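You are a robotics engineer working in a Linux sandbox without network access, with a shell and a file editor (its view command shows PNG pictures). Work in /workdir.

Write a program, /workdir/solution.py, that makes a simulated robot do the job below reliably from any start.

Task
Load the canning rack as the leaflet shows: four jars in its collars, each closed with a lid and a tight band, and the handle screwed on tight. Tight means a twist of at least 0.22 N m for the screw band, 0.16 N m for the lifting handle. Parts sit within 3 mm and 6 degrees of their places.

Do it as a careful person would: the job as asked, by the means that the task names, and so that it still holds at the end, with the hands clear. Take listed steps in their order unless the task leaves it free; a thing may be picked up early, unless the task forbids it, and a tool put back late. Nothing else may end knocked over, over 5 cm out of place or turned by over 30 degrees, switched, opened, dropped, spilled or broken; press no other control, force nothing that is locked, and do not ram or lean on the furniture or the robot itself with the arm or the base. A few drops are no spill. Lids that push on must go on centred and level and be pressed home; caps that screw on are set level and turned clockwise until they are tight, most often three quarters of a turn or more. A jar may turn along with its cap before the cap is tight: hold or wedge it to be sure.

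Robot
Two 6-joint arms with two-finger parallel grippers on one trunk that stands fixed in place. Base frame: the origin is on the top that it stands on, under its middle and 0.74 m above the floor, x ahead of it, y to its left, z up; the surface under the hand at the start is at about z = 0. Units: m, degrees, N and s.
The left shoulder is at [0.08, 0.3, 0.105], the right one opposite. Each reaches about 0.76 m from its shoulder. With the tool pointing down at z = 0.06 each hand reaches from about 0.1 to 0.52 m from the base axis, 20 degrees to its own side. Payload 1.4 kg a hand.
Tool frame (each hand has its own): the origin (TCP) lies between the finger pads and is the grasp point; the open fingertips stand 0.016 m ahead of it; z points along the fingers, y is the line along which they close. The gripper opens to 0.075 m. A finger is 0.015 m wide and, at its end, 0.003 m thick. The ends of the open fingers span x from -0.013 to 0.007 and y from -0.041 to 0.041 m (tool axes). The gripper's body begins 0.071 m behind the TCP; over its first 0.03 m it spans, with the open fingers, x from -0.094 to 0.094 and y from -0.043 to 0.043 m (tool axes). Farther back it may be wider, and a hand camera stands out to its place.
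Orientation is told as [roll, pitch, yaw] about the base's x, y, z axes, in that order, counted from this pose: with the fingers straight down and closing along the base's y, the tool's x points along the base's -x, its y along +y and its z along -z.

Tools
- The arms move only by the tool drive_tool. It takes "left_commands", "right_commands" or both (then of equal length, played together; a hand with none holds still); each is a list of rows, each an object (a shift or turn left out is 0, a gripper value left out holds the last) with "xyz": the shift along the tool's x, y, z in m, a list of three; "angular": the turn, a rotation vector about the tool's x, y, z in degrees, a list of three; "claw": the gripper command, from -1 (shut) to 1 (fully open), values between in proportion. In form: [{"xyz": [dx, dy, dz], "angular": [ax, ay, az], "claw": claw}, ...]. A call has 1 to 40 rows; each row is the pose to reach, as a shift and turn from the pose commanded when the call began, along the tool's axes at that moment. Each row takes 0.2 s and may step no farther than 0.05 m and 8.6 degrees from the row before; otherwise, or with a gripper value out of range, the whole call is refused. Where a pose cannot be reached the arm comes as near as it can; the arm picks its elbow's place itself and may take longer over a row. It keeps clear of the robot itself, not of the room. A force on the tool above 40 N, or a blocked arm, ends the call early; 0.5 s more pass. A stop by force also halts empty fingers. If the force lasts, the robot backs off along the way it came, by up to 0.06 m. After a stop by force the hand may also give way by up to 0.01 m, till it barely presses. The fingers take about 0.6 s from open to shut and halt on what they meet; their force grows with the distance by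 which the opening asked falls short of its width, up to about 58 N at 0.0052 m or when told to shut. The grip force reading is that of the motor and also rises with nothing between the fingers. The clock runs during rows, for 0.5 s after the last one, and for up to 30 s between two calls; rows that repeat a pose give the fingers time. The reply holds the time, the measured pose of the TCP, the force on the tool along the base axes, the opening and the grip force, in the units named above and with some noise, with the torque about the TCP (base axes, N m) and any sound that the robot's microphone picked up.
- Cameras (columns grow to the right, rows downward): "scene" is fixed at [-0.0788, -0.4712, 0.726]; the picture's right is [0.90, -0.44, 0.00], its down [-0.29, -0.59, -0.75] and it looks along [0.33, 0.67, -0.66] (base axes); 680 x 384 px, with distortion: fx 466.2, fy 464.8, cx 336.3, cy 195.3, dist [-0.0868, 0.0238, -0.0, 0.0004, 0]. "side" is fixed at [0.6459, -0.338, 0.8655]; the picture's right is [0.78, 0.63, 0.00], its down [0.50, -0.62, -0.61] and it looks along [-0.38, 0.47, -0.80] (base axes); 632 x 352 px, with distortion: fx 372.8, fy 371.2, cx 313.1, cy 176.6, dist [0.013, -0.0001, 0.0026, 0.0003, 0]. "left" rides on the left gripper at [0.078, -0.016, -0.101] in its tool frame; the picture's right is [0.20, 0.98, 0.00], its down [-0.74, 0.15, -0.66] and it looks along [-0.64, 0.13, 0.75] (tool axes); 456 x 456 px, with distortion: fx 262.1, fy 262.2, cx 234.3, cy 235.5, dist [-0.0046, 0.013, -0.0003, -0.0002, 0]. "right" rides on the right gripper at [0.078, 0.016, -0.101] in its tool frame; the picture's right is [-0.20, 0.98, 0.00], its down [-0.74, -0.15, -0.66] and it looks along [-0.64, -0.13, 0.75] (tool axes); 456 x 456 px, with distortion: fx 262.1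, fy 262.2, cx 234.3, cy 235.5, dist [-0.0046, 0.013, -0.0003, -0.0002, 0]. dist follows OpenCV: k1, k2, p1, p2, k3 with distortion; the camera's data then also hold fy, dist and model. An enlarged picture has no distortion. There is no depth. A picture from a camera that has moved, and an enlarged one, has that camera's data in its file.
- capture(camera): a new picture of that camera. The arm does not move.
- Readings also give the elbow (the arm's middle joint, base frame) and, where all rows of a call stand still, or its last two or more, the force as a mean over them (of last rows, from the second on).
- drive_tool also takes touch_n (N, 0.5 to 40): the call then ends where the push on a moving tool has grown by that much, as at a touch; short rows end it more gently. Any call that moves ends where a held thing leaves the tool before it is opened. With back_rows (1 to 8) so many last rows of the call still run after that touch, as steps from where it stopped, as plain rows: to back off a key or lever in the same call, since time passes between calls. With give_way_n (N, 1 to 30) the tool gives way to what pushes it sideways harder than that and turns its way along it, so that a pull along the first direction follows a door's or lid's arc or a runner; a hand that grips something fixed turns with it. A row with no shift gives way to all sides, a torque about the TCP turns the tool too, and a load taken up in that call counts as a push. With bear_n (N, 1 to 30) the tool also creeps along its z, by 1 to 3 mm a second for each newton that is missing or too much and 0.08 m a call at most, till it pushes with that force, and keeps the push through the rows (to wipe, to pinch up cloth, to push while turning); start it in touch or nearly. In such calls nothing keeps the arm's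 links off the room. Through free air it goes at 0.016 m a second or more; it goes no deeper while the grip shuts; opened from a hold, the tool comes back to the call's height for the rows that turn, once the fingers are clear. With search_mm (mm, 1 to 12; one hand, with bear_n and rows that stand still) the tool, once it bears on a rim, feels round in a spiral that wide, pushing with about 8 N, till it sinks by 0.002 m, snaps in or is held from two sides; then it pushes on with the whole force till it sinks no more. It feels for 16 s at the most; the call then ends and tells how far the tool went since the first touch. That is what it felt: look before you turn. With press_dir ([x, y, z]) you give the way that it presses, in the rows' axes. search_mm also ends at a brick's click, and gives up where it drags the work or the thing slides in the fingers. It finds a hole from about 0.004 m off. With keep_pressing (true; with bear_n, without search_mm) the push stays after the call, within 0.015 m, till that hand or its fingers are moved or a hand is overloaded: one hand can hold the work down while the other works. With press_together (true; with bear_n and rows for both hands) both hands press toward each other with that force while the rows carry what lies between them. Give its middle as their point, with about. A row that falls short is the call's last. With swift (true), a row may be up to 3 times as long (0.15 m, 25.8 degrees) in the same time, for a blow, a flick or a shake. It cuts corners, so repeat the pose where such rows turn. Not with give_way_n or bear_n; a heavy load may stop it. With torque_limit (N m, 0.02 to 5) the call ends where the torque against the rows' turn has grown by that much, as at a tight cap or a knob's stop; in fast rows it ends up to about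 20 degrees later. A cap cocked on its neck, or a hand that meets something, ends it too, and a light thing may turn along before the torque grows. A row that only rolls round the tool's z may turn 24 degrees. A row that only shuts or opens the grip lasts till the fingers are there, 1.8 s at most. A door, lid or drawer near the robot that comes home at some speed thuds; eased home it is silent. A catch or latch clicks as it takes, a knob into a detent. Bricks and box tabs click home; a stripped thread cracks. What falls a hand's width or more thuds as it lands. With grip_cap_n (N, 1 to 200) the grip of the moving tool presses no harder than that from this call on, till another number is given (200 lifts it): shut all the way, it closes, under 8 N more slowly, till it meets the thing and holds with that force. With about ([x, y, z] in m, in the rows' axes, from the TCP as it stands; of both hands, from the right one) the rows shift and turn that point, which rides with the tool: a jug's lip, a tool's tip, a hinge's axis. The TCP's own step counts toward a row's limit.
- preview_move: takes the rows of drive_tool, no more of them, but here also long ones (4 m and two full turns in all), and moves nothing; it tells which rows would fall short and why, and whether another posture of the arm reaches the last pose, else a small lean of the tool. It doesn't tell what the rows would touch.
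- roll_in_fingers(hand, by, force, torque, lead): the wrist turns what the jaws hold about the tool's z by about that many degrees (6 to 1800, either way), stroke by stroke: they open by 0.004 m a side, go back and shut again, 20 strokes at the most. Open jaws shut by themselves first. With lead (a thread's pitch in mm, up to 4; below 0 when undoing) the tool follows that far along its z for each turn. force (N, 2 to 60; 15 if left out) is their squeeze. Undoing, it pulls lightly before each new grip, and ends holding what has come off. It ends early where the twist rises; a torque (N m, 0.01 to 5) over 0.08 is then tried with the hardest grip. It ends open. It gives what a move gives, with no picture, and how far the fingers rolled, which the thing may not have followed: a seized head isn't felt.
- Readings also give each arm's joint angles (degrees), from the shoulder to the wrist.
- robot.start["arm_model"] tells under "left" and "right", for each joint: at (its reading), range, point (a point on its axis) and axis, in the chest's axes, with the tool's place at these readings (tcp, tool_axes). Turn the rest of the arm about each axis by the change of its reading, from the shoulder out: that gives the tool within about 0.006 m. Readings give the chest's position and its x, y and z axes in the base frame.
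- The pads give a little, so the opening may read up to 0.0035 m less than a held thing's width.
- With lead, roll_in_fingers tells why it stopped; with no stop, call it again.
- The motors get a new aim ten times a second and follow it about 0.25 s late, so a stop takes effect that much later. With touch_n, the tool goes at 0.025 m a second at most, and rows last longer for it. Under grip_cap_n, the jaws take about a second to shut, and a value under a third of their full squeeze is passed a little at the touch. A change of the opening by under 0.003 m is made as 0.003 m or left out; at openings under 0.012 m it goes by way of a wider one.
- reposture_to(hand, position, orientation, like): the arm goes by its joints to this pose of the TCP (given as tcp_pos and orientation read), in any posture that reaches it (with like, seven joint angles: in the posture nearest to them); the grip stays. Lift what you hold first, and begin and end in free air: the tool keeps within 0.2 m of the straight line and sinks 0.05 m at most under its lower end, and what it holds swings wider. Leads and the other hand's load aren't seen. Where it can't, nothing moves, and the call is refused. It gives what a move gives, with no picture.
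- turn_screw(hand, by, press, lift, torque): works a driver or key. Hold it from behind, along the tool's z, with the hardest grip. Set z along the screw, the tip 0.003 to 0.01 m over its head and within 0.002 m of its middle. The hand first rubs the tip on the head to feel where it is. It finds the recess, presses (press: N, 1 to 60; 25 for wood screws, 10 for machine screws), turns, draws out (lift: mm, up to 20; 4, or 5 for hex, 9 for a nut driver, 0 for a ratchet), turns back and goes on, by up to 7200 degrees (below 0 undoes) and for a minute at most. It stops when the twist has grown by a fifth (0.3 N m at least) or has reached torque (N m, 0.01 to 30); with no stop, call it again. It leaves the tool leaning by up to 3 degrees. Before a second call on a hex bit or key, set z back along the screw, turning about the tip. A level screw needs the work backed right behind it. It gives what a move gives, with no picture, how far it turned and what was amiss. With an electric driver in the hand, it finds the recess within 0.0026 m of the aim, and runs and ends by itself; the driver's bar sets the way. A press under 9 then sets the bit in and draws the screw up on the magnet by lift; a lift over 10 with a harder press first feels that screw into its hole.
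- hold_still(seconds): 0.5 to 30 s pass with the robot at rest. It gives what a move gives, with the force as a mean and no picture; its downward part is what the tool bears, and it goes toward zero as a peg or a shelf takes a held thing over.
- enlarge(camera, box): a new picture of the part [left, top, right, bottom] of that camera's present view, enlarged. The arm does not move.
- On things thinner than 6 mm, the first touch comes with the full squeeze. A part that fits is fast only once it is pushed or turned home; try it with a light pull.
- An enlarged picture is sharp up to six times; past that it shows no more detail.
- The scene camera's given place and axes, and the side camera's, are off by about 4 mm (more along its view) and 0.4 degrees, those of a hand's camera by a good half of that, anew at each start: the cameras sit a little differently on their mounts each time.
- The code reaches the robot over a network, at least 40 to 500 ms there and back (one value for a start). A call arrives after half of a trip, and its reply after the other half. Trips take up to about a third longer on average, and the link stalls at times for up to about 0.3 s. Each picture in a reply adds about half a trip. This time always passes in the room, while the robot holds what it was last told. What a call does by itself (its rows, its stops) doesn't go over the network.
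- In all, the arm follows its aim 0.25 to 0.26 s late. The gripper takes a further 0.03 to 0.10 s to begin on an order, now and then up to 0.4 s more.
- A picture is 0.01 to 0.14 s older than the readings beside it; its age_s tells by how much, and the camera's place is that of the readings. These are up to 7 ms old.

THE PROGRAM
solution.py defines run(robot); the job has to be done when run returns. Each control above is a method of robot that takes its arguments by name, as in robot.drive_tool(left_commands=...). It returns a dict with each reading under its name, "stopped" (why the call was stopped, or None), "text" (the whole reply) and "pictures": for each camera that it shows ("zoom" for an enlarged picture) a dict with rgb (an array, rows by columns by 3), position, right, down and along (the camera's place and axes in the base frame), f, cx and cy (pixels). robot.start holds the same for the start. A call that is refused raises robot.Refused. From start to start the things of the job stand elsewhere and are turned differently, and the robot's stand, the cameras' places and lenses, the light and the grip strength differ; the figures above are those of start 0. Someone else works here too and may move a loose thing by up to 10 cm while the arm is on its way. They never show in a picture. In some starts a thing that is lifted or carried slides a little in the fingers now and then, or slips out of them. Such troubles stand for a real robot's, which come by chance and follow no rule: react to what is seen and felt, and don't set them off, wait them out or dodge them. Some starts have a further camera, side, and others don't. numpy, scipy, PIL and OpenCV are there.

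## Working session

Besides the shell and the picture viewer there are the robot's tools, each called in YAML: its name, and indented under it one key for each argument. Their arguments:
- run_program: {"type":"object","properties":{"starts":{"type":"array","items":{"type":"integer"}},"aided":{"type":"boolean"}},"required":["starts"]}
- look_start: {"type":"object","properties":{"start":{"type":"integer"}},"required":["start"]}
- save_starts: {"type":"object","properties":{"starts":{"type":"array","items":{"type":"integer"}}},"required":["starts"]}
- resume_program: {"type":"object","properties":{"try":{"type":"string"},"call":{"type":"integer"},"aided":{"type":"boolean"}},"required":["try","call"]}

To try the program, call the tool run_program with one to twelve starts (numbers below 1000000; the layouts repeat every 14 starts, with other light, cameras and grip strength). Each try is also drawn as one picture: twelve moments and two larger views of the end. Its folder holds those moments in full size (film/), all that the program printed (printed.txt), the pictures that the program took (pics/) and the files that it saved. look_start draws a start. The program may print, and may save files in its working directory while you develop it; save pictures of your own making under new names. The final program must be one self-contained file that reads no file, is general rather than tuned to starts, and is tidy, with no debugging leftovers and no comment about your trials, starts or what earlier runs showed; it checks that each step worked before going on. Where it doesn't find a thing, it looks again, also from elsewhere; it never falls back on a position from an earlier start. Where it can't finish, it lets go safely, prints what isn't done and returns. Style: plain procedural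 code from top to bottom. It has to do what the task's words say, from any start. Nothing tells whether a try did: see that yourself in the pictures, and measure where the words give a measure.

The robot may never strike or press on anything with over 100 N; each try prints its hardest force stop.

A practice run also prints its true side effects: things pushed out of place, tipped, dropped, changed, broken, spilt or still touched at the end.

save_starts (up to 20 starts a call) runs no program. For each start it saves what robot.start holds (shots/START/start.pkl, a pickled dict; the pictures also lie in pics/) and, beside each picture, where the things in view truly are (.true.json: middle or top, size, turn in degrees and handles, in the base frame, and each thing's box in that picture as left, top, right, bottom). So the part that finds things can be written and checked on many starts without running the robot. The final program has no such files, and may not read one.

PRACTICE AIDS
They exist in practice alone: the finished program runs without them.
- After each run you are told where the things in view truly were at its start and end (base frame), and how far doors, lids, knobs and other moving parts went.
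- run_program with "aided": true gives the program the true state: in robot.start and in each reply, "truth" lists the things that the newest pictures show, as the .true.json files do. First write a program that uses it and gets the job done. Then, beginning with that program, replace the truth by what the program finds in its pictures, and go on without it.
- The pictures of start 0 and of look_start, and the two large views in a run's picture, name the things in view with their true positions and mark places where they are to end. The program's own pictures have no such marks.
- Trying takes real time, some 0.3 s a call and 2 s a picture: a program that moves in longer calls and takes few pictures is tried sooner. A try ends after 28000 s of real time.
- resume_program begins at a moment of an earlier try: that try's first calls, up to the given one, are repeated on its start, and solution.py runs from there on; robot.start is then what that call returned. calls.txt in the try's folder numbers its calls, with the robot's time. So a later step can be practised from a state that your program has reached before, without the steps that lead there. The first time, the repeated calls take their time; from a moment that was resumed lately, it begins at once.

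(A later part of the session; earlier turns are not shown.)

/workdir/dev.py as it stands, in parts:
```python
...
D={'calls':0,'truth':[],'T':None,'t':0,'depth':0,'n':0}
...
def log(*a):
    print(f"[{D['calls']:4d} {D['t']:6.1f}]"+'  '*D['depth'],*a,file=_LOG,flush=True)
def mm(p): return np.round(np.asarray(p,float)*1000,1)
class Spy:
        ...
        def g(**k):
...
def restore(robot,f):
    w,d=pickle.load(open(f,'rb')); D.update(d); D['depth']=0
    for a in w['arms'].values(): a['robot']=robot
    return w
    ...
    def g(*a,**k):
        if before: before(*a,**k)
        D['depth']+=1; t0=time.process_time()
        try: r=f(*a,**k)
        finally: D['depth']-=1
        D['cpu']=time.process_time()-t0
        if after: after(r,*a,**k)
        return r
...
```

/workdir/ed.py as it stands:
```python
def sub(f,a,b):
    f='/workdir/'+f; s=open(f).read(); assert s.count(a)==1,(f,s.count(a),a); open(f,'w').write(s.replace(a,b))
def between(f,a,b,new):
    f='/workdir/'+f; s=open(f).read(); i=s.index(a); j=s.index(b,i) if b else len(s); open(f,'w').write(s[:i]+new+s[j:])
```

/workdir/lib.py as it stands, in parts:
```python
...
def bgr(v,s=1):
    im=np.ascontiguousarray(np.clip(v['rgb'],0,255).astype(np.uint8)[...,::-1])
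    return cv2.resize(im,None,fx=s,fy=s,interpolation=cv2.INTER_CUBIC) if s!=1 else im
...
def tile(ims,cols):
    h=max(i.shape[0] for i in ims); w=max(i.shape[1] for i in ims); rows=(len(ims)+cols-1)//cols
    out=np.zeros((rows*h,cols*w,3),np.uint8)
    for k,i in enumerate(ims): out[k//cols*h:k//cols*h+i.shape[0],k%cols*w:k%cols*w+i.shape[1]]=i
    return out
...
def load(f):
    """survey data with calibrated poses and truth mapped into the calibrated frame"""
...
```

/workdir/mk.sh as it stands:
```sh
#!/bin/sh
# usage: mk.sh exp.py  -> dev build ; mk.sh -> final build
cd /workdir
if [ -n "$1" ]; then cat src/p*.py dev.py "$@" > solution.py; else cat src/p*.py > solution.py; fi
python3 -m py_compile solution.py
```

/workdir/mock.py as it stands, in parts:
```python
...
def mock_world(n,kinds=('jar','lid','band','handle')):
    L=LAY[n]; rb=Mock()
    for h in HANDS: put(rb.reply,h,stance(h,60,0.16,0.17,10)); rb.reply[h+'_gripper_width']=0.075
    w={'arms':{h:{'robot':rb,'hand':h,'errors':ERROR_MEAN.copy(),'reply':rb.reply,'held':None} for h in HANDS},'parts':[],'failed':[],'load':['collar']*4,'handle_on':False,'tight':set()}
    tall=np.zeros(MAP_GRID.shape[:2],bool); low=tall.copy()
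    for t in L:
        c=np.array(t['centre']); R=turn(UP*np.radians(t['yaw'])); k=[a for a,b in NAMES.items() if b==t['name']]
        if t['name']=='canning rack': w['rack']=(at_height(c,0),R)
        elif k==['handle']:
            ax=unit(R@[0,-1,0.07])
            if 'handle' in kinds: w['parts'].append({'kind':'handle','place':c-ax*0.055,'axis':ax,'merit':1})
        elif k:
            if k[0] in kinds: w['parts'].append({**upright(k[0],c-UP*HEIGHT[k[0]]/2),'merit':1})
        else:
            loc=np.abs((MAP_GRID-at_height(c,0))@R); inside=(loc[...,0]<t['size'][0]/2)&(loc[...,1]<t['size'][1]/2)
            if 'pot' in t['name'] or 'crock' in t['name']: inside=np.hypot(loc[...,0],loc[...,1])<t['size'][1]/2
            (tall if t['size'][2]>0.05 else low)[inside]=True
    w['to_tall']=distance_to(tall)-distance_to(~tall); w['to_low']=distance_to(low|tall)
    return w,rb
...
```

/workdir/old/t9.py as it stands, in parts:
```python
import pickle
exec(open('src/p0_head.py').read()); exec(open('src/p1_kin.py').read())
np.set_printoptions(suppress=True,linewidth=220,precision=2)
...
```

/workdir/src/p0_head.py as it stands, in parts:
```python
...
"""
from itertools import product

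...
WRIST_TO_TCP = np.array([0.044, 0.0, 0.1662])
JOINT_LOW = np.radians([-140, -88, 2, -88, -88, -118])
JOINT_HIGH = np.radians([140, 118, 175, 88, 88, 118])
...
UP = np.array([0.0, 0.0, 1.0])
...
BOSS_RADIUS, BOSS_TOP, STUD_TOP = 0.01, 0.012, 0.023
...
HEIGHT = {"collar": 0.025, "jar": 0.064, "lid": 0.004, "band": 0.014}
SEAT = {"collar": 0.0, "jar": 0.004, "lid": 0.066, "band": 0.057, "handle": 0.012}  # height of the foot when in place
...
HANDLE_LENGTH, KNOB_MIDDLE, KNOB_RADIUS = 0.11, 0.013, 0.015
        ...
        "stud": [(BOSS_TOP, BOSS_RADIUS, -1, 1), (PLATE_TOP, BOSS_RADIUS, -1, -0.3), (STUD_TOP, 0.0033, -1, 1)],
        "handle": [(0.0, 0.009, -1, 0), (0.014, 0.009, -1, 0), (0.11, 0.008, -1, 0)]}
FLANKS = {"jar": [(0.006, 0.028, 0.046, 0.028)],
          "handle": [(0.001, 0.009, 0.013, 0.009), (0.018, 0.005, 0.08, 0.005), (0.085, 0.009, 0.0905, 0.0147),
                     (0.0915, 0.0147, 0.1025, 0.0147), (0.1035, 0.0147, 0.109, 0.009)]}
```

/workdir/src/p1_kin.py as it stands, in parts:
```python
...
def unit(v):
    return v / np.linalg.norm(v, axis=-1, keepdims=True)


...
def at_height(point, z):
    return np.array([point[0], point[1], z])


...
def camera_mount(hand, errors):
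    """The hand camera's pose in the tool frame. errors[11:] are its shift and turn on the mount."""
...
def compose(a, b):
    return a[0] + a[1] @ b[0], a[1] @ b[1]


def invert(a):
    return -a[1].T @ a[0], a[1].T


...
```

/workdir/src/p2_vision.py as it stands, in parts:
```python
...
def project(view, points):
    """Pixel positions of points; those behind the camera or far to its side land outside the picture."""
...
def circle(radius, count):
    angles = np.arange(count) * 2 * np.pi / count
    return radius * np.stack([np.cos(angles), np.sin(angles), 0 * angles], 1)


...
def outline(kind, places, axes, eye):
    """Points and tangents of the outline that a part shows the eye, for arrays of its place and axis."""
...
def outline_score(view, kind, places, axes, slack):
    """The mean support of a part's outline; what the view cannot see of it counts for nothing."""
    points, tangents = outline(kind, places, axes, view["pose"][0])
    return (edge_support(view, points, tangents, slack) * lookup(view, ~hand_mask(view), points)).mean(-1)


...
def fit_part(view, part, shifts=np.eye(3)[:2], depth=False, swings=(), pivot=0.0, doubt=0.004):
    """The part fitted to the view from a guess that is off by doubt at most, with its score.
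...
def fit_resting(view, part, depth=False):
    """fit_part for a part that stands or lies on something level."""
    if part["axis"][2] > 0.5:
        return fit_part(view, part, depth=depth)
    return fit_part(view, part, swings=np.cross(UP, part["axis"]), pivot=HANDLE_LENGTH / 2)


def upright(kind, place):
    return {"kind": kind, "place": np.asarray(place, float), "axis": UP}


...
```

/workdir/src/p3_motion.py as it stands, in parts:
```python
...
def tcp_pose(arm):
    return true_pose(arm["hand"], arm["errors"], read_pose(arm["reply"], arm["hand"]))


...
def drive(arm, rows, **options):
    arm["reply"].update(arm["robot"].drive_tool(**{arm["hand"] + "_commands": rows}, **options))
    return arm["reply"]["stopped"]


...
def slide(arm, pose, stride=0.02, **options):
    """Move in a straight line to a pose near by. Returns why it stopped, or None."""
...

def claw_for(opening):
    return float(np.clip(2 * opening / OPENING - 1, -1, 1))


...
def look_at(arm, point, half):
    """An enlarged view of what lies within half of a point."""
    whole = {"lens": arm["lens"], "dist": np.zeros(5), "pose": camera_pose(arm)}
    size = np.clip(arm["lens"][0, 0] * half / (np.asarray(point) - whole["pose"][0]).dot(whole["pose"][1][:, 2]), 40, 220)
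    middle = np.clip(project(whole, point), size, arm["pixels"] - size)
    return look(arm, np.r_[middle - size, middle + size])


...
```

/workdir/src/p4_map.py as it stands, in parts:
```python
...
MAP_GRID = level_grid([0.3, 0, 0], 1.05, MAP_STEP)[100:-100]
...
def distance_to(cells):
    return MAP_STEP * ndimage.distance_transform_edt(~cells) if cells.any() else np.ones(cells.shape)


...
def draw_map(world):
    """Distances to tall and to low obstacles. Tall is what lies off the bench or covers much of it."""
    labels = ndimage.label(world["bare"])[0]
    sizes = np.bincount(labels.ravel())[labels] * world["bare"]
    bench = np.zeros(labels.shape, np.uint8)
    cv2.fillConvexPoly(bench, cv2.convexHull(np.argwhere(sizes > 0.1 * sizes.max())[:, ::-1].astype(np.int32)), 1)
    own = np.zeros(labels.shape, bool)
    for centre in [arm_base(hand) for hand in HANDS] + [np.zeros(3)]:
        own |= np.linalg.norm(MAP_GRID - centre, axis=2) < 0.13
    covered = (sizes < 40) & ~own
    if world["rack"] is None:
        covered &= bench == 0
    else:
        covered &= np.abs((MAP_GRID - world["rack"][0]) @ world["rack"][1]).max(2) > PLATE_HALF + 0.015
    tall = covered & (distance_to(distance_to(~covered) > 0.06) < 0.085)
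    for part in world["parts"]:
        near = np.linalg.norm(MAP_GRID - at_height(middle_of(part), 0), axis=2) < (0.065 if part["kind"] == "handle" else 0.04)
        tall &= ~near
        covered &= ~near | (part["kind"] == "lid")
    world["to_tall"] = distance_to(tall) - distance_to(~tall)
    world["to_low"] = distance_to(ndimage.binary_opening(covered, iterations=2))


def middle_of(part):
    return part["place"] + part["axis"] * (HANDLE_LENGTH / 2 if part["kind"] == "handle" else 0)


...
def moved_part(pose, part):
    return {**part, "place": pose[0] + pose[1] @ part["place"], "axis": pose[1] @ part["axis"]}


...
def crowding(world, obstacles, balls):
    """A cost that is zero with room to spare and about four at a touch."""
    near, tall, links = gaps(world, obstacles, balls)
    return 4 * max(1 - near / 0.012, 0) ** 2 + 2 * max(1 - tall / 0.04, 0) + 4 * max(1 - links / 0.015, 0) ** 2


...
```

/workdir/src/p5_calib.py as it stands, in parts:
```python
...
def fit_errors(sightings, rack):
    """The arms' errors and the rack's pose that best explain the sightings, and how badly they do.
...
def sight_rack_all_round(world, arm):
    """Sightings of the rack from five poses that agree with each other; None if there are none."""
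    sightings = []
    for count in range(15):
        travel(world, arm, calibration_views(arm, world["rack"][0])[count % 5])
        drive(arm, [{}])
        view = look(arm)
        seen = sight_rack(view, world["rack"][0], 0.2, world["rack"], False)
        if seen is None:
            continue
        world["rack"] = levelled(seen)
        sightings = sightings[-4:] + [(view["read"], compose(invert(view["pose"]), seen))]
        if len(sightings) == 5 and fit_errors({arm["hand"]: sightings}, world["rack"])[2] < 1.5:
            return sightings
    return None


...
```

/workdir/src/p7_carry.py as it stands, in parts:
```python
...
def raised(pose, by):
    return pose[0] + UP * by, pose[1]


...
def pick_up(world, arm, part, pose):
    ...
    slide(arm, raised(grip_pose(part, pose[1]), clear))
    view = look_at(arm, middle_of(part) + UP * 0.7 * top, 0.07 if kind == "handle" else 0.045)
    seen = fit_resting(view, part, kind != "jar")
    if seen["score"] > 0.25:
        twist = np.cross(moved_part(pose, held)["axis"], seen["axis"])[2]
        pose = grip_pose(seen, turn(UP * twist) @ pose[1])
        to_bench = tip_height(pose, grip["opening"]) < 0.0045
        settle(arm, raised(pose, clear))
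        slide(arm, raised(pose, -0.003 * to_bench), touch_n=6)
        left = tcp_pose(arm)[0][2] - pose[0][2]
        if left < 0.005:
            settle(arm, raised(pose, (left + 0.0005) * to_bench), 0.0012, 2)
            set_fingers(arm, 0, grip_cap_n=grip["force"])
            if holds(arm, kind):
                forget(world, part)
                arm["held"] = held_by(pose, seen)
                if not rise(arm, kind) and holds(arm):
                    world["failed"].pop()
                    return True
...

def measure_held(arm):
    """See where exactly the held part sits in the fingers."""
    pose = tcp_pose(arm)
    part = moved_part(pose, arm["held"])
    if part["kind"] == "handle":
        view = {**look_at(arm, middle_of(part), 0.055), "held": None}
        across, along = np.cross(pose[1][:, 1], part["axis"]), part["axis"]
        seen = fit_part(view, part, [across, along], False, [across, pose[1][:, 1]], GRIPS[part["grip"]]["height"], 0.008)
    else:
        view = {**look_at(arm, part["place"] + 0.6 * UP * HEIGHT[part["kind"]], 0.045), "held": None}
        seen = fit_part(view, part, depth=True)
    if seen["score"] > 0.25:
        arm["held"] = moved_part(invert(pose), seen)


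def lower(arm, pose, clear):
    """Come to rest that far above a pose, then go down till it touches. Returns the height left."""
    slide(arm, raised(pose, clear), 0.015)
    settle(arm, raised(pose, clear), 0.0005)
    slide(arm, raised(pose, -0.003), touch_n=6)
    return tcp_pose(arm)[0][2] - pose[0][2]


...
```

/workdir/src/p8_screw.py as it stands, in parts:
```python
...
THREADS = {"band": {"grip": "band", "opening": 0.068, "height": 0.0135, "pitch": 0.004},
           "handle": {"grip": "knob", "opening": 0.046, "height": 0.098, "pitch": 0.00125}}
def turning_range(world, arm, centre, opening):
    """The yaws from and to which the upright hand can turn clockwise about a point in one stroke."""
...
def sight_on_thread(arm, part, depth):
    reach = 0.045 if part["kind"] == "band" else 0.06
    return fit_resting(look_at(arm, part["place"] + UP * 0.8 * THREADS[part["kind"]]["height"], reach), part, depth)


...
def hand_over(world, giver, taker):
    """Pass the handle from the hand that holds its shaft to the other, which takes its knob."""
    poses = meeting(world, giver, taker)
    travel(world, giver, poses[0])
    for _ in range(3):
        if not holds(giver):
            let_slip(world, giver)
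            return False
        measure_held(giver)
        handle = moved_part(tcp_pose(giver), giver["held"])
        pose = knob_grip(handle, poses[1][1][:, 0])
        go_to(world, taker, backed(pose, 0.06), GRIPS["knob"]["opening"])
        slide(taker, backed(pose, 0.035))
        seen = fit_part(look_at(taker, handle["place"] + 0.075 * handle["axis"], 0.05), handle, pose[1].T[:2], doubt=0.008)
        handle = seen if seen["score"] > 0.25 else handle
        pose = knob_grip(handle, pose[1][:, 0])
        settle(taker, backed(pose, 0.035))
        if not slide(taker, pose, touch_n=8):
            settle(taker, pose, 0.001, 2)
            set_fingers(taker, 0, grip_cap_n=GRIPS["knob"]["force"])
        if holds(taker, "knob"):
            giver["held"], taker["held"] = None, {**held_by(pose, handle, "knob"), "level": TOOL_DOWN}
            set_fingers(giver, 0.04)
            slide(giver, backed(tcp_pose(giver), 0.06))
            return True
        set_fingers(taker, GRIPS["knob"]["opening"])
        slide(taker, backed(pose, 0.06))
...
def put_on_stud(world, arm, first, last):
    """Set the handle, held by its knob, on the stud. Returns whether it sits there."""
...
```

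View /tmp/a.png

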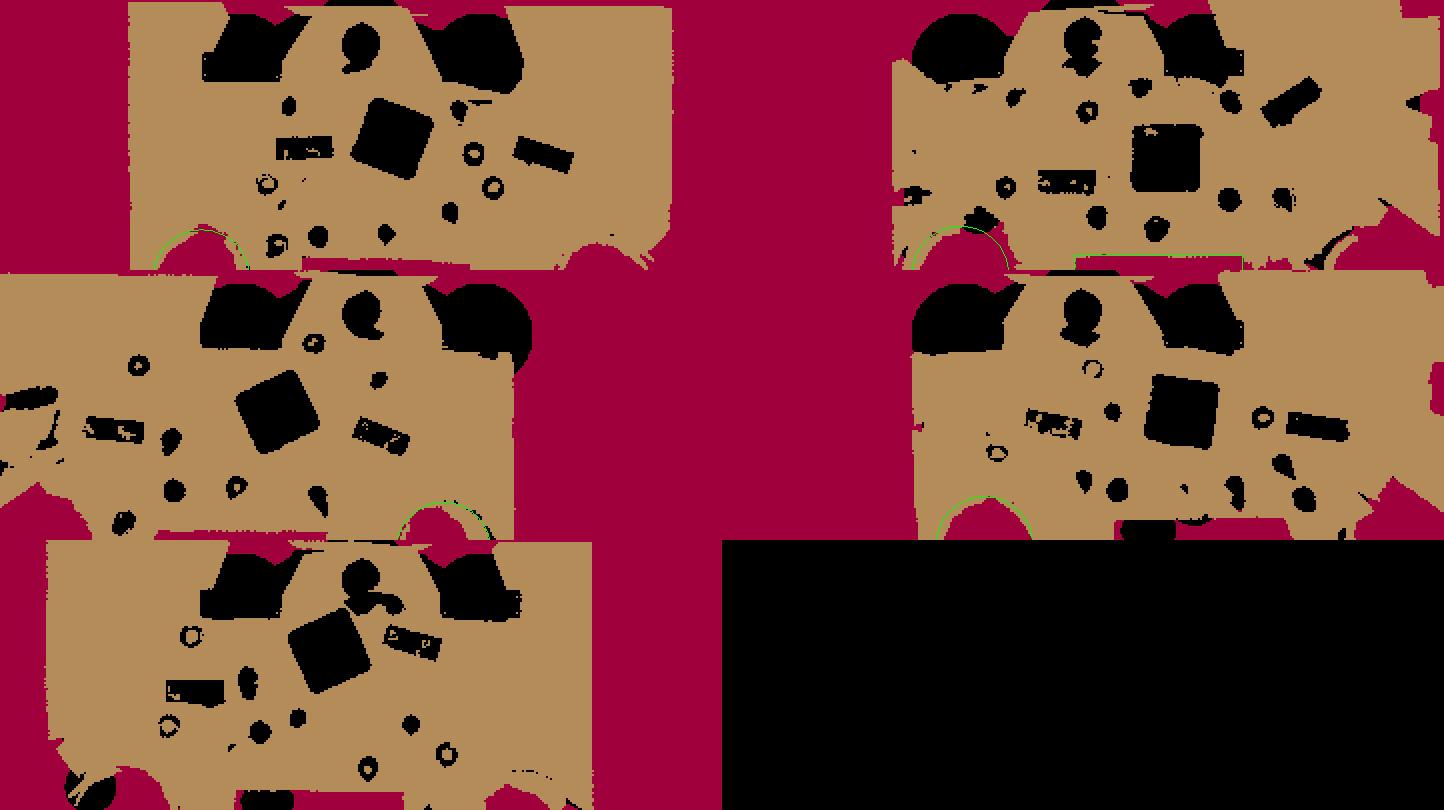

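```bash
cd /workdir && python3 - <<'E'
from ed import *
sub('src/p0_head.py',"JOINT_LOW = np.radians([-140, -88, 2, -88, -88, -118])","JOINT_LOW = np.radians([-140, -42, 2, -88, -88, -118])  # a shoulder folded farther back falls over in its play")
sub('src/p0_head.py','''        "handle": [(0.0, 0.009, -1, 0), (0.014, 0.009, -1, 0), (0.11, 0.008, -1, 0)]}''',
'''        "handle": [(0.0, 0.009, -1, 0), (0.014, 0.009, -1, 0), (0.11, 0.008, -1, 0)],
        "knob": [(0.0905, 0.0149, -1, 0), (0.103, 0.0149, 0, 1), (0.11, 0.0093, -1, 1)],
        "socket": [(0.0, 0.009, -1, 0), (0.014, 0.009, -1, 0.6), (0.014, 0.005, -1, 0)]}''')
sub('src/p0_head.py','''FLANKS = {"jar": [(0.006, 0.028, 0.046, 0.028)],
''','''FLANKS = {"jar": [(0.006, 0.028, 0.046, 0.028)],
          "socket": [(0.001, 0.009, 0.013, 0.009), (0.018, 0.005, 0.05, 0.005)],
''')
sub('src/p4_map.py','''    tall = covered & (distance_to(distance_to(~covered) > 0.06) < 0.085)
    for part in world["parts"]:
        near = np.linalg.norm(MAP_GRID - at_height(middle_of(part), 0), axis=2) < (0.065 if part["kind"] == "handle" else 0.04)
        tall &= ~near
''','''    to_bulk = distance_to(distance_to(~covered) > 0.06)
    tall = covered & (to_bulk < 0.085)
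    for part in world["parts"]:
        near = np.linalg.norm(MAP_GRID - at_height(middle_of(part), 0), axis=2) < (0.065 if part["kind"] == "handle" else 0.04)
        tall &= ~near | (to_bulk < 0.055)
''')
sub('src/p4_map.py','''    return 4 * max(1 - near / 0.012, 0) ** 2 + 2 * max(1 - tall / 0.04, 0) + 4 * max(1 - links / 0.015, 0) ** 2''',
'''    return (4 * max(1 - near / 0.012, 0) ** 2 + 4 * max(1 - links / 0.015, 0) ** 2
            + 2 * max(1 - tall / 0.04, 0) + 3 * max(1 - tall / 0.012, 0))''')
sub('src/p5_calib.py','''        if len(sightings) == 5 and fit_errors({arm["hand"]: sightings}, world["rack"])[2] < 1.5:
            return sightings
''','''        for agreeing in [sightings] * (len(sightings) == 5) + list(combinations(sightings, 4)) * (count > 8):
            if fit_errors({arm["hand"]: agreeing}, world["rack"])[2] < 1.5:
                return agreeing
''')
sub('src/p5_calib.py','"""Sightings of the rack from five poses that agree with each other; None if there are none."""','"""Sightings of the rack from five poses, or at a pinch four, that agree with each other; else None."""')
sub('src/p0_head.py','from itertools import product','from itertools import combinations, product')
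sub('src/p3_motion.py','''def claw_for(opening):''','''def creep(arm, pose, way, beyond):
    """Move gently in the direction way to a pose and that far beyond, or to a touch. Returns the distance left.

    The joints' friction can feel like a touch, so an early one counts only if the tool then gets no farther.
    """
    left = np.inf
    for _ in range(4):
        stopped = slide(arm, (pose[0] + beyond * way, pose[1]), touch_n=6)
        before, left = left, (pose[0] - tcp_pose(arm)[0]) @ way
        if not stopped or left < 0.002 or before - left < 0.0007:
            break
    return left


def claw_for(opening):''')
sub('src/p7_carry.py','''        slide(arm, raised(pose, -0.003 * to_bench), touch_n=6)
        left = tcp_pose(arm)[0][2] - pose[0][2]
''','''        left = creep(arm, pose, -UP, 0.003 * to_bench)
''')
sub('src/p7_carry.py','''    slide(arm, raised(pose, -0.003), touch_n=6)
    return tcp_pose(arm)[0][2] - pose[0][2]
''','''    return creep(arm, pose, -UP, 0.003)
''')
between('src/p7_carry.py','def measure_held(arm):','def lower(','''def measure_held(arm):
    """See where exactly the held part sits in the fingers."""
    pose = tcp_pose(arm)
    part = moved_part(pose, arm["held"])
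    if part["kind"] == "handle":
        view = {**look_at(arm, middle_of(part), 0.055), "held": None}
        knob = fit_knob(view, part, pose[1].T[:2])
        seen = fit_socket(view, knob if knob["score"] > 0.12 else part, pose[1].T[:2])
    else:
        view = {**look_at(arm, part["place"] + 0.6 * UP * HEIGHT[part["kind"]], 0.045), "held": None}
        seen = fit_part(view, part, depth=True)
    if seen["score"] > 0.25:
        arm["held"] = moved_part(invert(pose), seen)


''')
sub('src/p2_vision.py','''def upright(kind, place):''','''def fit_knob(view, handle, shifts, depth=False):
    """The handle, seen from its top, shifted to where the view has its knob."""
    return {**fit_part(view, {**handle, "kind": "knob"}, shifts, depth, doubt=0.01), "kind": "handle"}


def fit_socket(view, handle, swings):
    """The handle, seen from its top, swung about its knob to where the view has its socket."""
    length = HANDLE_LENGTH - KNOB_MIDDLE
    axes = unit(handle["axis"] + np.mgrid[-0.024:0.024:0.0005, -0.005:0.005:0.0005].reshape(2, -1).T @ swings / length)
    places = handle["place"] + (handle["axis"] - axes) * length
    best = outline_score(view, "socket", places, axes, 1.5).argmax()
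    guess = {**handle, "kind": "socket", "place": places[best], "axis": axes[best]}
    return {**fit_part(view, guess, [], False, swings / 4, length, 0), "kind": "handle"}


def upright(kind, place):''')
sub('src/p8_screw.py','''    reach = 0.045 if part["kind"] == "band" else 0.06
    return fit_resting(look_at(arm, part["place"] + UP * 0.8 * THREADS[part["kind"]]["height"], reach), part, depth)
''','''    view = look_at(arm, part["place"] + UP * 0.9 * THREADS[part["kind"]]["height"], 0.045)
    if part["kind"] == "band":
        return fit_part(view, part, depth=depth)
    return fit_knob(view, part, np.eye(3)[:2], depth)
''')
sub('src/p8_screw.py','''        measure_held(giver)
''','')
sub('src/p8_screw.py','''        seen = fit_part(look_at(taker, handle["place"] + 0.075 * handle["axis"], 0.05), handle, pose[1].T[:2], doubt=0.008)
''','''        seen = fit_knob(look_at(taker, handle["place"] + 0.095 * handle["axis"], 0.045), handle, pose[1].T[:2])
''')
sub('src/p8_screw.py','''        if not slide(taker, pose, touch_n=8):
''','''        if creep(taker, pose, pose[1][:, 2], 0) < 0.006:
''')
E
cat > t43.py <<'E'
from lib import *
V=[pickle.load(open(f'runs/{d}/views/{n:04d}_fit.pkl','rb')) for d,n in (('031_start8',110),('031_start8',113),('031_start1',151),('031_start1',154))]
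ims=[]
for v in V:
    v['rgb']=v['rgb'].astype(np.float32); t=[t for t in v['truth'] if t['name']=='lifting handle'][0]; c=v['T'][0]+v['T'][1]@np.array(t['centre'])
    tool=compose(v['pose'],invert(camera_mount(v['hand'],np.zeros(17)))); g=v['guess']
    if v is V[3]: g={**g,'place':g['place']+g['axis']*0.0077}
    k=fit_knob(v,g,tool[1].T[:2]); s=fit_socket(v,k,tool[1].T[:2]); kd=fit_knob(v,g,tool[1].T[:2],True)
    print(k['score'],s['score'],(k['place']-g['place'])*1000,(s['place']+s['axis']*.055-c)*1000,np.degrees(np.arccos(s['axis'][2])),t['tilt'],'depth',(kd['place']-k['place'])*1000)
    im=bgr(v); sc=420/im.shape[0]; im=cv2.resize(im,None,fx=sc,fy=sc,interpolation=cv2.INTER_CUBIC)
    for kind in ('knob','socket'):
        for u in (project(v,outline(kind,s['place'],s['axis'],v['pose'][0])[0])+0.5)*sc-0.5: cv2.circle(im,tuple(int(x*16) for x in u),16,(0,255,0),-1,cv2.LINE_AA,4)
    ims.append(im)
cv2.imwrite('/tmp/a.png',tile(ims,4)[:330])
E
python3 t43.py; python3 t39.py
```

```text
0.250516741812349 0.49130223981555843 [-1.529 -3.841  0.236] [-0.589  0.607 -1.333] 8.009223643310614 8 depth [-2.614  9.147 -6.294]
0.259860764400693 0.6210412196357603 [-1.526 -3.849  0.063] [-0.557  0.815 -1.66 ] 2.3512939781795517 3 depth [-0.155 -0.332  0.41 ]
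0.20588382228943755 0.6333725080276189 [-0.586 -0.317 -0.046] [ 0.664 -1.529  1.507] 8.778124749254307 9 depth [-0.09   1.543 -2.097]
0.2049197648557806 0.626702170745923 [-0.298  0.982 -0.05 ] [ 0.707 -1.44   1.558] 4.17870827003805 4 depth [-0.049 -0.019 -0.321]
0 handle [0.47 0.15 0.01] rack [0.3 0.2] grips {'l': 2.2, 'r': inf} strokes {'l': 240, 'r': 0}
   pick l [467. 172.  21.] q [-27.  28.  97.  38. -11.  58.] cost 7.2 tilt 20 lean 0
   relay [0.18 0.   0.  ] 0.1 then 0.0
   meet r [336. -94. 172.] q [  9.  -6. 131.  17. -55.  82.] | l [298. -69. 197.] q [-61.  -2. 107.  24. -25. -69.] 1.1s
   giver [64, 55, 94, 32, 5] taker [13, 168, 38, 39, 8] park [88, 75, 50, 33, 7] to stud [13, 164, 150, 126, 4]  yaw 0 leans [6, 2, 0, 0, 0, 0]
1 handle [ 0.42 -0.26  0.01] rack [0.3 0.2] grips {'l': inf, 'r': 9.4} strokes {'l': 240, 'r': 0}
   pick r [ 424. -259.   22.] q [ 16.  20. 107.  37.  17. -15.] cost 11.3 tilt -20 lean -11
   meet r [ 418. -100.  251.] q [ 11.  -5. 105.  29. -33.  76.] | l [379. -69. 257.] q [-52.  -2. 110.  -2. -21. -56.] 1.0s
   giver [90, 25, 354, 32, 6] taker [89, 117, 30, 40, 9] park [91, 54, 51, 33, 7] to stud [13, 70, 203, 124, 4]  yaw 0 leans [6, 2, 0, 0, 0, 0]
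2 handle [ 0.34 -0.16  0.01] rack [ 0.19 -0.14] grips {'l': 2.4, 'r': 0.1} strokes {'l': 0, 'r': 245}
   pick l [ 344. -156.   22.] q [-52.  54.  52.  53.  10. -36.] cost 4.3 tilt -20 lean -11
   meet l [413.  27. 235.] q [-21.   4. 102.  26.  35. -93.] | r [379.  -0. 259.] q [ 40.  -7. 103.  29.   8.  91.] 1.4s
   giver [53, 51, 199, 31, 5] taker [90, 262, 38, 39, 4] park [91, 51, 53, 34, 6] to stud [22, 178, 214, 87, 3]  yaw 0 leans [12, 8, 2, 0, 0, 0]
3 handle [0.47 0.27 0.01] rack [0.25 0.24] grips {'l': 0.1, 'r': inf} strokes {'l': 250, 'r': 0}
   pick l [446. 260.  16.] q [ -3.  38.  78.  63.  -0. -26.] cost 4.9 tilt 0 lean 0
   relay [0.18 0.   0.  ] 0.0 then 0.1
   meet r [336. -94. 172.] q [  9.  -6. 131.  17. -55.  82.] | l [298. -69. 197.] q [-61.  -2. 107.  24. -25. -69.] 1.2s
   giver [47, 49, 84, 32, 5] taker [13, 238, 38, 39, 8] park [88, 76, 50, 33, 7] to stud [17, 138, 156, 81, 3]  yaw 0 leans [12, 8, 4, 0, 0, 0]
4 handle [ 0.15 -0.18  0.01] rack [0.33 0.23] grips {'l': 15.5, 'r': 2.3} strokes {'l': 240, 'r': 0}
   pick r [ 147. -209.   19.] q [ 48. -13. 142.  58.  -8. -40.] cost 4.2 tilt 10 lean -0
   meet r [385.  11. 163.] q [ 56.   3. 116.   1.  27. -36.] | l [380.  70. 200.] q [-13.   8. 102.  42.  49. -67.] 0.9s
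   giver [53, 217, 198, 32, 4] taker [92, 317, 38, 35, 4] park [50, 124, 66, 33, 5] to stud [14, 228, 362, 134, 5]  yaw 0 leans [6, 2, 0, 0, 0, 0]
5 handle [ 0.39 -0.29  0.02] rack [ 0.18 -0.08] grips {'l': inf, 'r': 2.2} strokes {'l': 60, 'r': 240}
   pick r [ 382. -282.   22.] q [   8.    5.  125.   42.   -4. -113.] cost 7.1 tilt -10 lean -0
   relay [0.34 0.   0.  ] 0.1 then 0.1
   meet l [388. -13. 161.] q [-56.   4. 116.   1. -28.  37.] | r [380. -70. 200.] q [ 13.   8. 102.  42. -49.  66.] 0.9s
   giver [83, 952, 206, 31, 7] taker [92, 952, 38, 34, 4] park [48, 952, 64, 34, 4] to stud [21, 952, 197, 98, 3]  yaw 0 leans [6, 4, 0, 0, 0, 0]
6 handle [ 0.46 -0.24  0.01] rack [0.35 0.11] grips {'l': inf, 'r': 0.1} strokes {'l': 240, 'r': 0}
   pick r [ 457. -234.   17.] q [ 15.  35.  83.  62.  -0. -72.] cost 2.0 tilt 0 lean 0
   meet r [422. -97. 188.] q [  8.   5. 111.  20. -46.  69.] | l [379. -69. 197.] q [-52.   1. 121. -16. -21. -56.] 1.2s
   giver [83, 952, 386, 32, 4] taker [84, 952, 37, 40, 9] park [90, 952, 51, 33, 7] to stud [33, 952, 210, 164, 3]  yaw 0 leans [6, 4, 0, 0, 0, 0]
7 handle [ 0.18 -0.2   0.01] rack [0.32 0.12] grips {'l': 1.0, 'r': 0.1} strokes {'l': 240, 'r': 0}
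   pick r [ 185. -202.   17.] q [ 23. -18. 145.  54.  -0.  70.] cost 2.0 tilt 0 lean 0
   meet r [422. -97. 188.] q [  8.   5. 111.  20. -46.  69.] | l [379. -69. 197.] q [-52.   1. 121. -16. -21. -56.] 1.1s
   giver [83, 45, 311, 32, 6] taker [84, 293, 37, 40, 9] park [90, 37, 51, 33, 7] to stud [34, 190, 210, 151, 3]  yaw 0 leans [4, 2, 0, 0, 0, 0]
8 handle [ 0.37 -0.17  0.01] rack [0.23 0.08] grips {'l': 1.1, 'r': 0.1} strokes {'l': 240, 'r': 30}
   pick r [ 347. -157.   16.] q [ 20.  21. 105.  54.  -0.  50.] cost 2.0 tilt 0 lean 0
   meet r [388.  13. 161.] q [ 56.   4. 116.   1.  27. -37.] | l [380.  70. 200.] q [-13.   8. 102.  42.  49. -67.] 1.1s
   giver [90, 116, 205, 32, 6] taker [92, 409, 38, 35, 4] park [49, 135, 64, 33, 4] to stud [14, 312, 219, 137, 5]  yaw 0 leans [6, 2, 0, 0, 0, 0]
9 handle [0.43 0.27 0.01] rack [0.29 0.29] grips {'l': 1.6, 'r': inf} strokes {'l': 240, 'r': 0}
   pick l [429. 263.  19.] q [-14.  23. 103.  46.  -5.  59.] cost 6.5 tilt 10 lean 0
   relay [0.18 0.   0.  ] 0.1 then 0.1
   meet r [388.  13. 161.] q [ 56.   4. 116.   1.  27. -37.] | l [380.  70. 200.] q [-13.   8. 102.  42.  49. -67.] 1.0s
   giver [75, 142, 119, 32, 6] taker [85, 58, 38, 35, 4] park [49, 125, 64, 33, 4] to stud [17, 58, 365, 108, 4]  yaw 0 leans [8, 4, 0, 0, 0, 0]
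10 handle [ 0.28 -0.76  0.01] rack [ 0.25 -0.21] grips {'l': inf, 'r': 0.9} strokes {'l': 0, 'r': 245}
   pick r [ 290. -757.   20.] q [-60.  52.  53.  59.   1. -40.] cost 5.8 tilt -10 lean -12
   relay [0.18 0.   0.  ] 0.1 then 0.1
   meet l [388. -13. 161.] q [-56.   4. 116.   1. -28.  37.] | r [380. -70. 200.] q [ 13.   8. 102.  42. -49.  66.] 1.0s
   giver [49, 147, 120, 31, 7] taker [92, 234, 38, 34, 4] park [48, 140, 64, 34, 4] to stud [19, 148, 320, 83, 4]  yaw 0 leans [12, 6, 2, 0, 0, 0]
11 handle [0.43 0.37 0.01] rack [0.28 0.2 ] grips {'l': 0.3, 'r': inf} strokes {'l': 240, 'r': 0}
   pick l [400. 358.  17.] q [ 10.  19. 107.  43.  -2.  -7.] cost 5.2 tilt 0 lean -12
   relay [0.18 0.   0.  ] 0.1 then 0.1
   meet r [336. -94. 172.] q [  9.  -6. 131.  17. -55.  82.] | l [298. -69. 197.] q [-61.  -2. 107.  24. -25. -69.] 1.2s
   giver [47, 55, 84, 32, 5] taker [13, 187, 38, 39, 8] park [88, 75, 50, 33, 7] to stud [12, 151, 150, 117, 3]  yaw 0 leans [6, 4, 0, 0, 0, 0]
12 handle [ 0.4  -0.3   0.01] rack [0.17 0.12] grips {'l': inf, 'r': 0.1} strokes {'l': 245, 'r': 10}
   pick r [ 399. -292.   17.] q [  8.  23. 102.  55.  -0. -63.] cost 2.0 tilt 0 lean 0
   meet r [422. -97. 188.] q [  8.   5. 111.  20. -46.  69.] | l [379. -69. 197.] q [-52.   1. 121. -16. -21. -56.] 1.3s
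   giver [85, 952, 388, 32, 6] taker [84, 952, 37, 40, 9] park [90, 952, 51, 33, 7] to stud [13, 952, 201, 85, 4]  yaw 0 leans [12, 8, 2, 0, 0, 0]
13 handle [ 0.34 -0.3   0.01] rack [0.29 0.03] grips {'l': inf, 'r': 0.0} strokes {'l': 240, 'r': 55}
   pick r [ 352. -307.   18.] q [ -3.  19. 108.  54.  -0.  13.] cost 1.9 tilt 0 lean 0
   meet r [422. -97. 188.] q [  8.   5. 111.  20. -46.  69.] | l [379. -69. 197.] q [-52.   1. 121. -16. -21. -56.] 1.2s
   giver [86, 952, 388, 32, 6] taker [84, 952, 37, 40, 9] park [90, 952, 51, 33, 7] to stud [33, 952, 184, 166, 3]  yaw 0 leans [6, 4, 0, 0, 0, 0]
```

```bash
cd /workdir && sed -i 's/ax=unit(R@\[0,-1,0.07\])/ax=unit(R@[0,1,0.07])/' mock.py && python3 t39.py | grep -v "meet\|giver" | cut -c1-150; cat > exp.py <<'E'
def main(robot):
    world=restore(robot,'/workdir/runs/031_start8/ckpt/107.pkl'); D['all']=True
    arm=world['arms']['left']
    first,last=turning_range(world, arm, at_height(world["rack"][0], SEAT["handle"] + 0.104), 0.046)
    put_on_stud(world,arm,first,last)
    pose=tcp_pose(arm)
    def feel():
        drive(arm, [{}] * 3, bear_n=6, search_mm=4, press_dir=(-UP @ tcp_pose(arm)[1]).tolist()); log(arm['reply']['text'].replace('\n',' | ')[:700]); log(mm(tcp_pose(arm)[0]-pose[0]))
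        look_at(arm, at_height(world["rack"][0], BOSS_TOP), 0.035); log([t for t in D['truth'] if 'lifting' in t['name'] or 'rack' in t['name']])
    feel()
    for off in ([0.003,0,0],[0,-0.0015,0],[0,0.0045,0]):
        slide(arm,raised(pose,0.015)); lower(arm,(pose[0]+off,pose[1]),0.012); feel()
E
./mk.sh exp.py
```

```text
0 handle [0.47 0.15 0.01] rack [0.3 0.2] grips {'l': 1.5, 'r': 3.2} strokes {'l': 240, 'r': 0}
   pick r [474. 113.  23.] q [ 46.  54.  53.  43.  -7. -53.] cost 5.1 tilt -20 lean -22
1 handle [ 0.42 -0.26  0.01] rack [0.3 0.2] grips {'l': inf, 'r': 4.7} strokes {'l': 240, 'r': 0}
   pick r [ 391. -277.   20.] q [  7.   5. 126.  24.   1. -21.] cost 6.6 tilt -10 lean -24
2 handle [ 0.34 -0.16  0.01] rack [ 0.19 -0.14] grips {'l': 0.9, 'r': 0.2} strokes {'l': 0, 'r': 245}
   pick l [ 310. -145.   20.] q [-57.  52.  53.  59.   1. -39.] cost 2.8 tilt -10 lean -12
3 handle [0.47 0.27 0.01] rack [0.25 0.24] grips {'l': 0.2, 'r': inf} strokes {'l': 250, 'r': 0}
   pick l [479. 275.  17.] q [ -1.  46.  64.  70.  -0. -24.] cost 5.1 tilt 0 lean 0
   relay [0.18 0.   0.  ] 0.0 then 0.1
4 handle [ 0.15 -0.18  0.01] rack [0.33 0.23] grips {'l': 0.9, 'r': 0.3} strokes {'l': 240, 'r': 0}
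   pick r [ 146. -172.   17.] q [ 66.  -0. 133.  58.   4. -22.] cost 2.2 tilt 0 lean 12
5 handle [ 0.39 -0.29  0.02] rack [ 0.18 -0.08] grips {'l': inf, 'r': 0.1} strokes {'l': 60, 'r': 240}
   pick r [ 393. -297.   22.] q [ -5.  23. 101.  56.  -0.  53.] cost 5.0 tilt 0 lean 0
   relay [0.34 0.   0.  ] 0.2 then 0.2
6 handle [ 0.46 -0.24  0.01] rack [0.35 0.11] grips {'l': inf, 'r': 0.1} strokes {'l': 240, 'r': 0}
   pick r [ 456. -270.   16.] q [ 10.  33.  87.  60.  -0. -77.] cost 2.0 tilt 0 lean 0
7 handle [ 0.18 -0.2   0.01] rack [0.32 0.12] grips {'l': 0.5, 'r': 0.1} strokes {'l': 240, 'r': 0}
   pick r [ 173. -188.   17.] q [ 59. -19. 145.  54.  -1. -74.] cost 2.0 tilt 0 lean 0
8 handle [ 0.37 -0.17  0.01] rack [0.23 0.08] grips {'l': inf, 'r': 0.1} strokes {'l': 240, 'r': 30}
   pick r [ 378. -174.   17.] q [16. 26. 98. 57. -0. 46.] cost 2.0 tilt 0 lean 0
9 handle [0.43 0.27 0.01] rack [0.29 0.29] grips {'l': 1.5, 'r': inf} strokes {'l': 240, 'r': 0}
   pick l [416. 299.  20.] q [ -3.  14. 113.  39.   7.  69.] cost 6.4 tilt 10 lean -12
   relay [0.18 0.   0.  ] 0.1 then 0.1
10 handle [ 0.28 -0.76  0.01] rack [ 0.25 -0.21] grips {'l': inf, 'r': 0.5} strokes {'l': 0, 'r': 245}
   pick r [ 256. -746.   17.] q [-65.  53.  51.  67.  -8. -44.] cost 5.3 tilt 0 lean -12
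   relay [0.18 0.   0.  ] 0.1 then 0.1
11 handle [0.43 0.37 0.01] rack [0.28 0.2 ] grips {'l': 0.9, 'r': inf} strokes {'l': 240, 'r': 0}
   pick l [433. 370.  20.] q [15. 25. 97. 45.  9. -4.] cost 5.8 tilt -10 lean -12
   relay [0.18 0.   0.  ] 0.1 then 0.1
12 handle [ 0.4  -0.3   0.01] rack [0.17 0.12] grips {'l': inf, 'r': 0.1} strokes {'l': 245, 'r': 10}
   pick r [ 387. -325.   16.] q [  3.  20. 106.  54.  -0. -68.] cost 2.0 tilt 0 lean 0
13 handle [ 0.34 -0.3   0.01] rack [0.29 0.03] grips {'l': inf, 'r': 0.0} strokes {'l': 240, 'r': 55}
   pick r [ 317. -298.   17.] q [ -2.  12. 117.  51.  -0.  14.] cost 1.9 tilt 0 lean 0
```

resume_program:
  try: "031_start8"
  call: 107
  aided: true

```text
start 8: the program ran to its end; ended at 300 s after 36 calls; force stops 0; side effects: cn handle is still touched; picture: runs/033_start8/film.png
truly, at the start (base frame, m): canning rack middle [0.234, 0.078, 0.012], turned -111.0 degrees; currant jelly jar middle [0.414, 0.221, 0.032], turned -172.0 degrees; sealing lid middle [0.287, 0.495, 0.026], turned -108.0 degrees; currant jelly jar middle [0.164, 0.241, 0.032], turned 177.0 degrees; sealing lid middle [0.261, 0.415, 0.026], turned -108.0 degrees; currant jelly jar middle [0.154, -0.176, 0.032], turned 20.0 degrees; sealing lid middle [0.257, -0.099, 0.026], turned -89.0 degrees; currant jelly jar middle [0.466, 0.064, 0.032], turned -70.0 degrees; sealing lid middle [0.259, -0.183, 0.026], turned -89.0 degrees; lifting handle middle [0.37, -0.17, 0.012], turned 60.0 degrees; screw band middle [0.271, 0.281, 0.007], turned -109.0 degrees; screw band middle [0.358, 0.329, 0.007], turned -5.0 degrees; screw band middle [0.498, -0.209, 0.007], turned 125.0 degrees; screw band middle [0.35, -0.235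, 0.007], turned 131.0 degrees; enamel canning pot middle [0.585, -0.4, 0.083], turned -90.0 degrees; lid stand middle [0.274, 0.455, 0.012], turned -108.0 degrees
truly, at the end (base frame, m): canning rack middle [0.235, 0.093, 0.012], turned -113.0 degrees; currant jelly jar middle [0.414, 0.221, 0.032], turned -172.0 degrees; sealing lid middle [0.287, 0.495, 0.026], turned -108.0 degrees; currant jelly jar middle [0.164, 0.241, 0.032], turned 177.0 degrees; sealing lid middle [0.261, 0.415, 0.026], turned -108.0 degrees; currant jelly jar middle [0.154, -0.176, 0.032], turned 20.0 degrees; sealing lid middle [0.257, -0.099, 0.026], turned -89.0 degrees; currant jelly jar middle [0.466, 0.064, 0.032], turned -70.0 degrees; sealing lid middle [0.259, -0.183, 0.026], turned -89.0 degrees; lifting handle middle [0.232, 0.081, 0.067], turned -133.0 degrees; screw band middle [0.271, 0.281, 0.007], turned -109.0 degrees; screw band middle [0.358, 0.329, 0.007], turned -5.0 degrees; screw band middle [0.498, -0.209, 0.007], turned 125.0 degrees; lid stand middle [0.258, -0.141, 0.012], turned -89.0 degrees; handle stand middle [0.478, -0.106, 0.011], turned -103.0 degrees; lid stand middle [0.274, 0.455, 0.012], turned -108.0 degrees
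```

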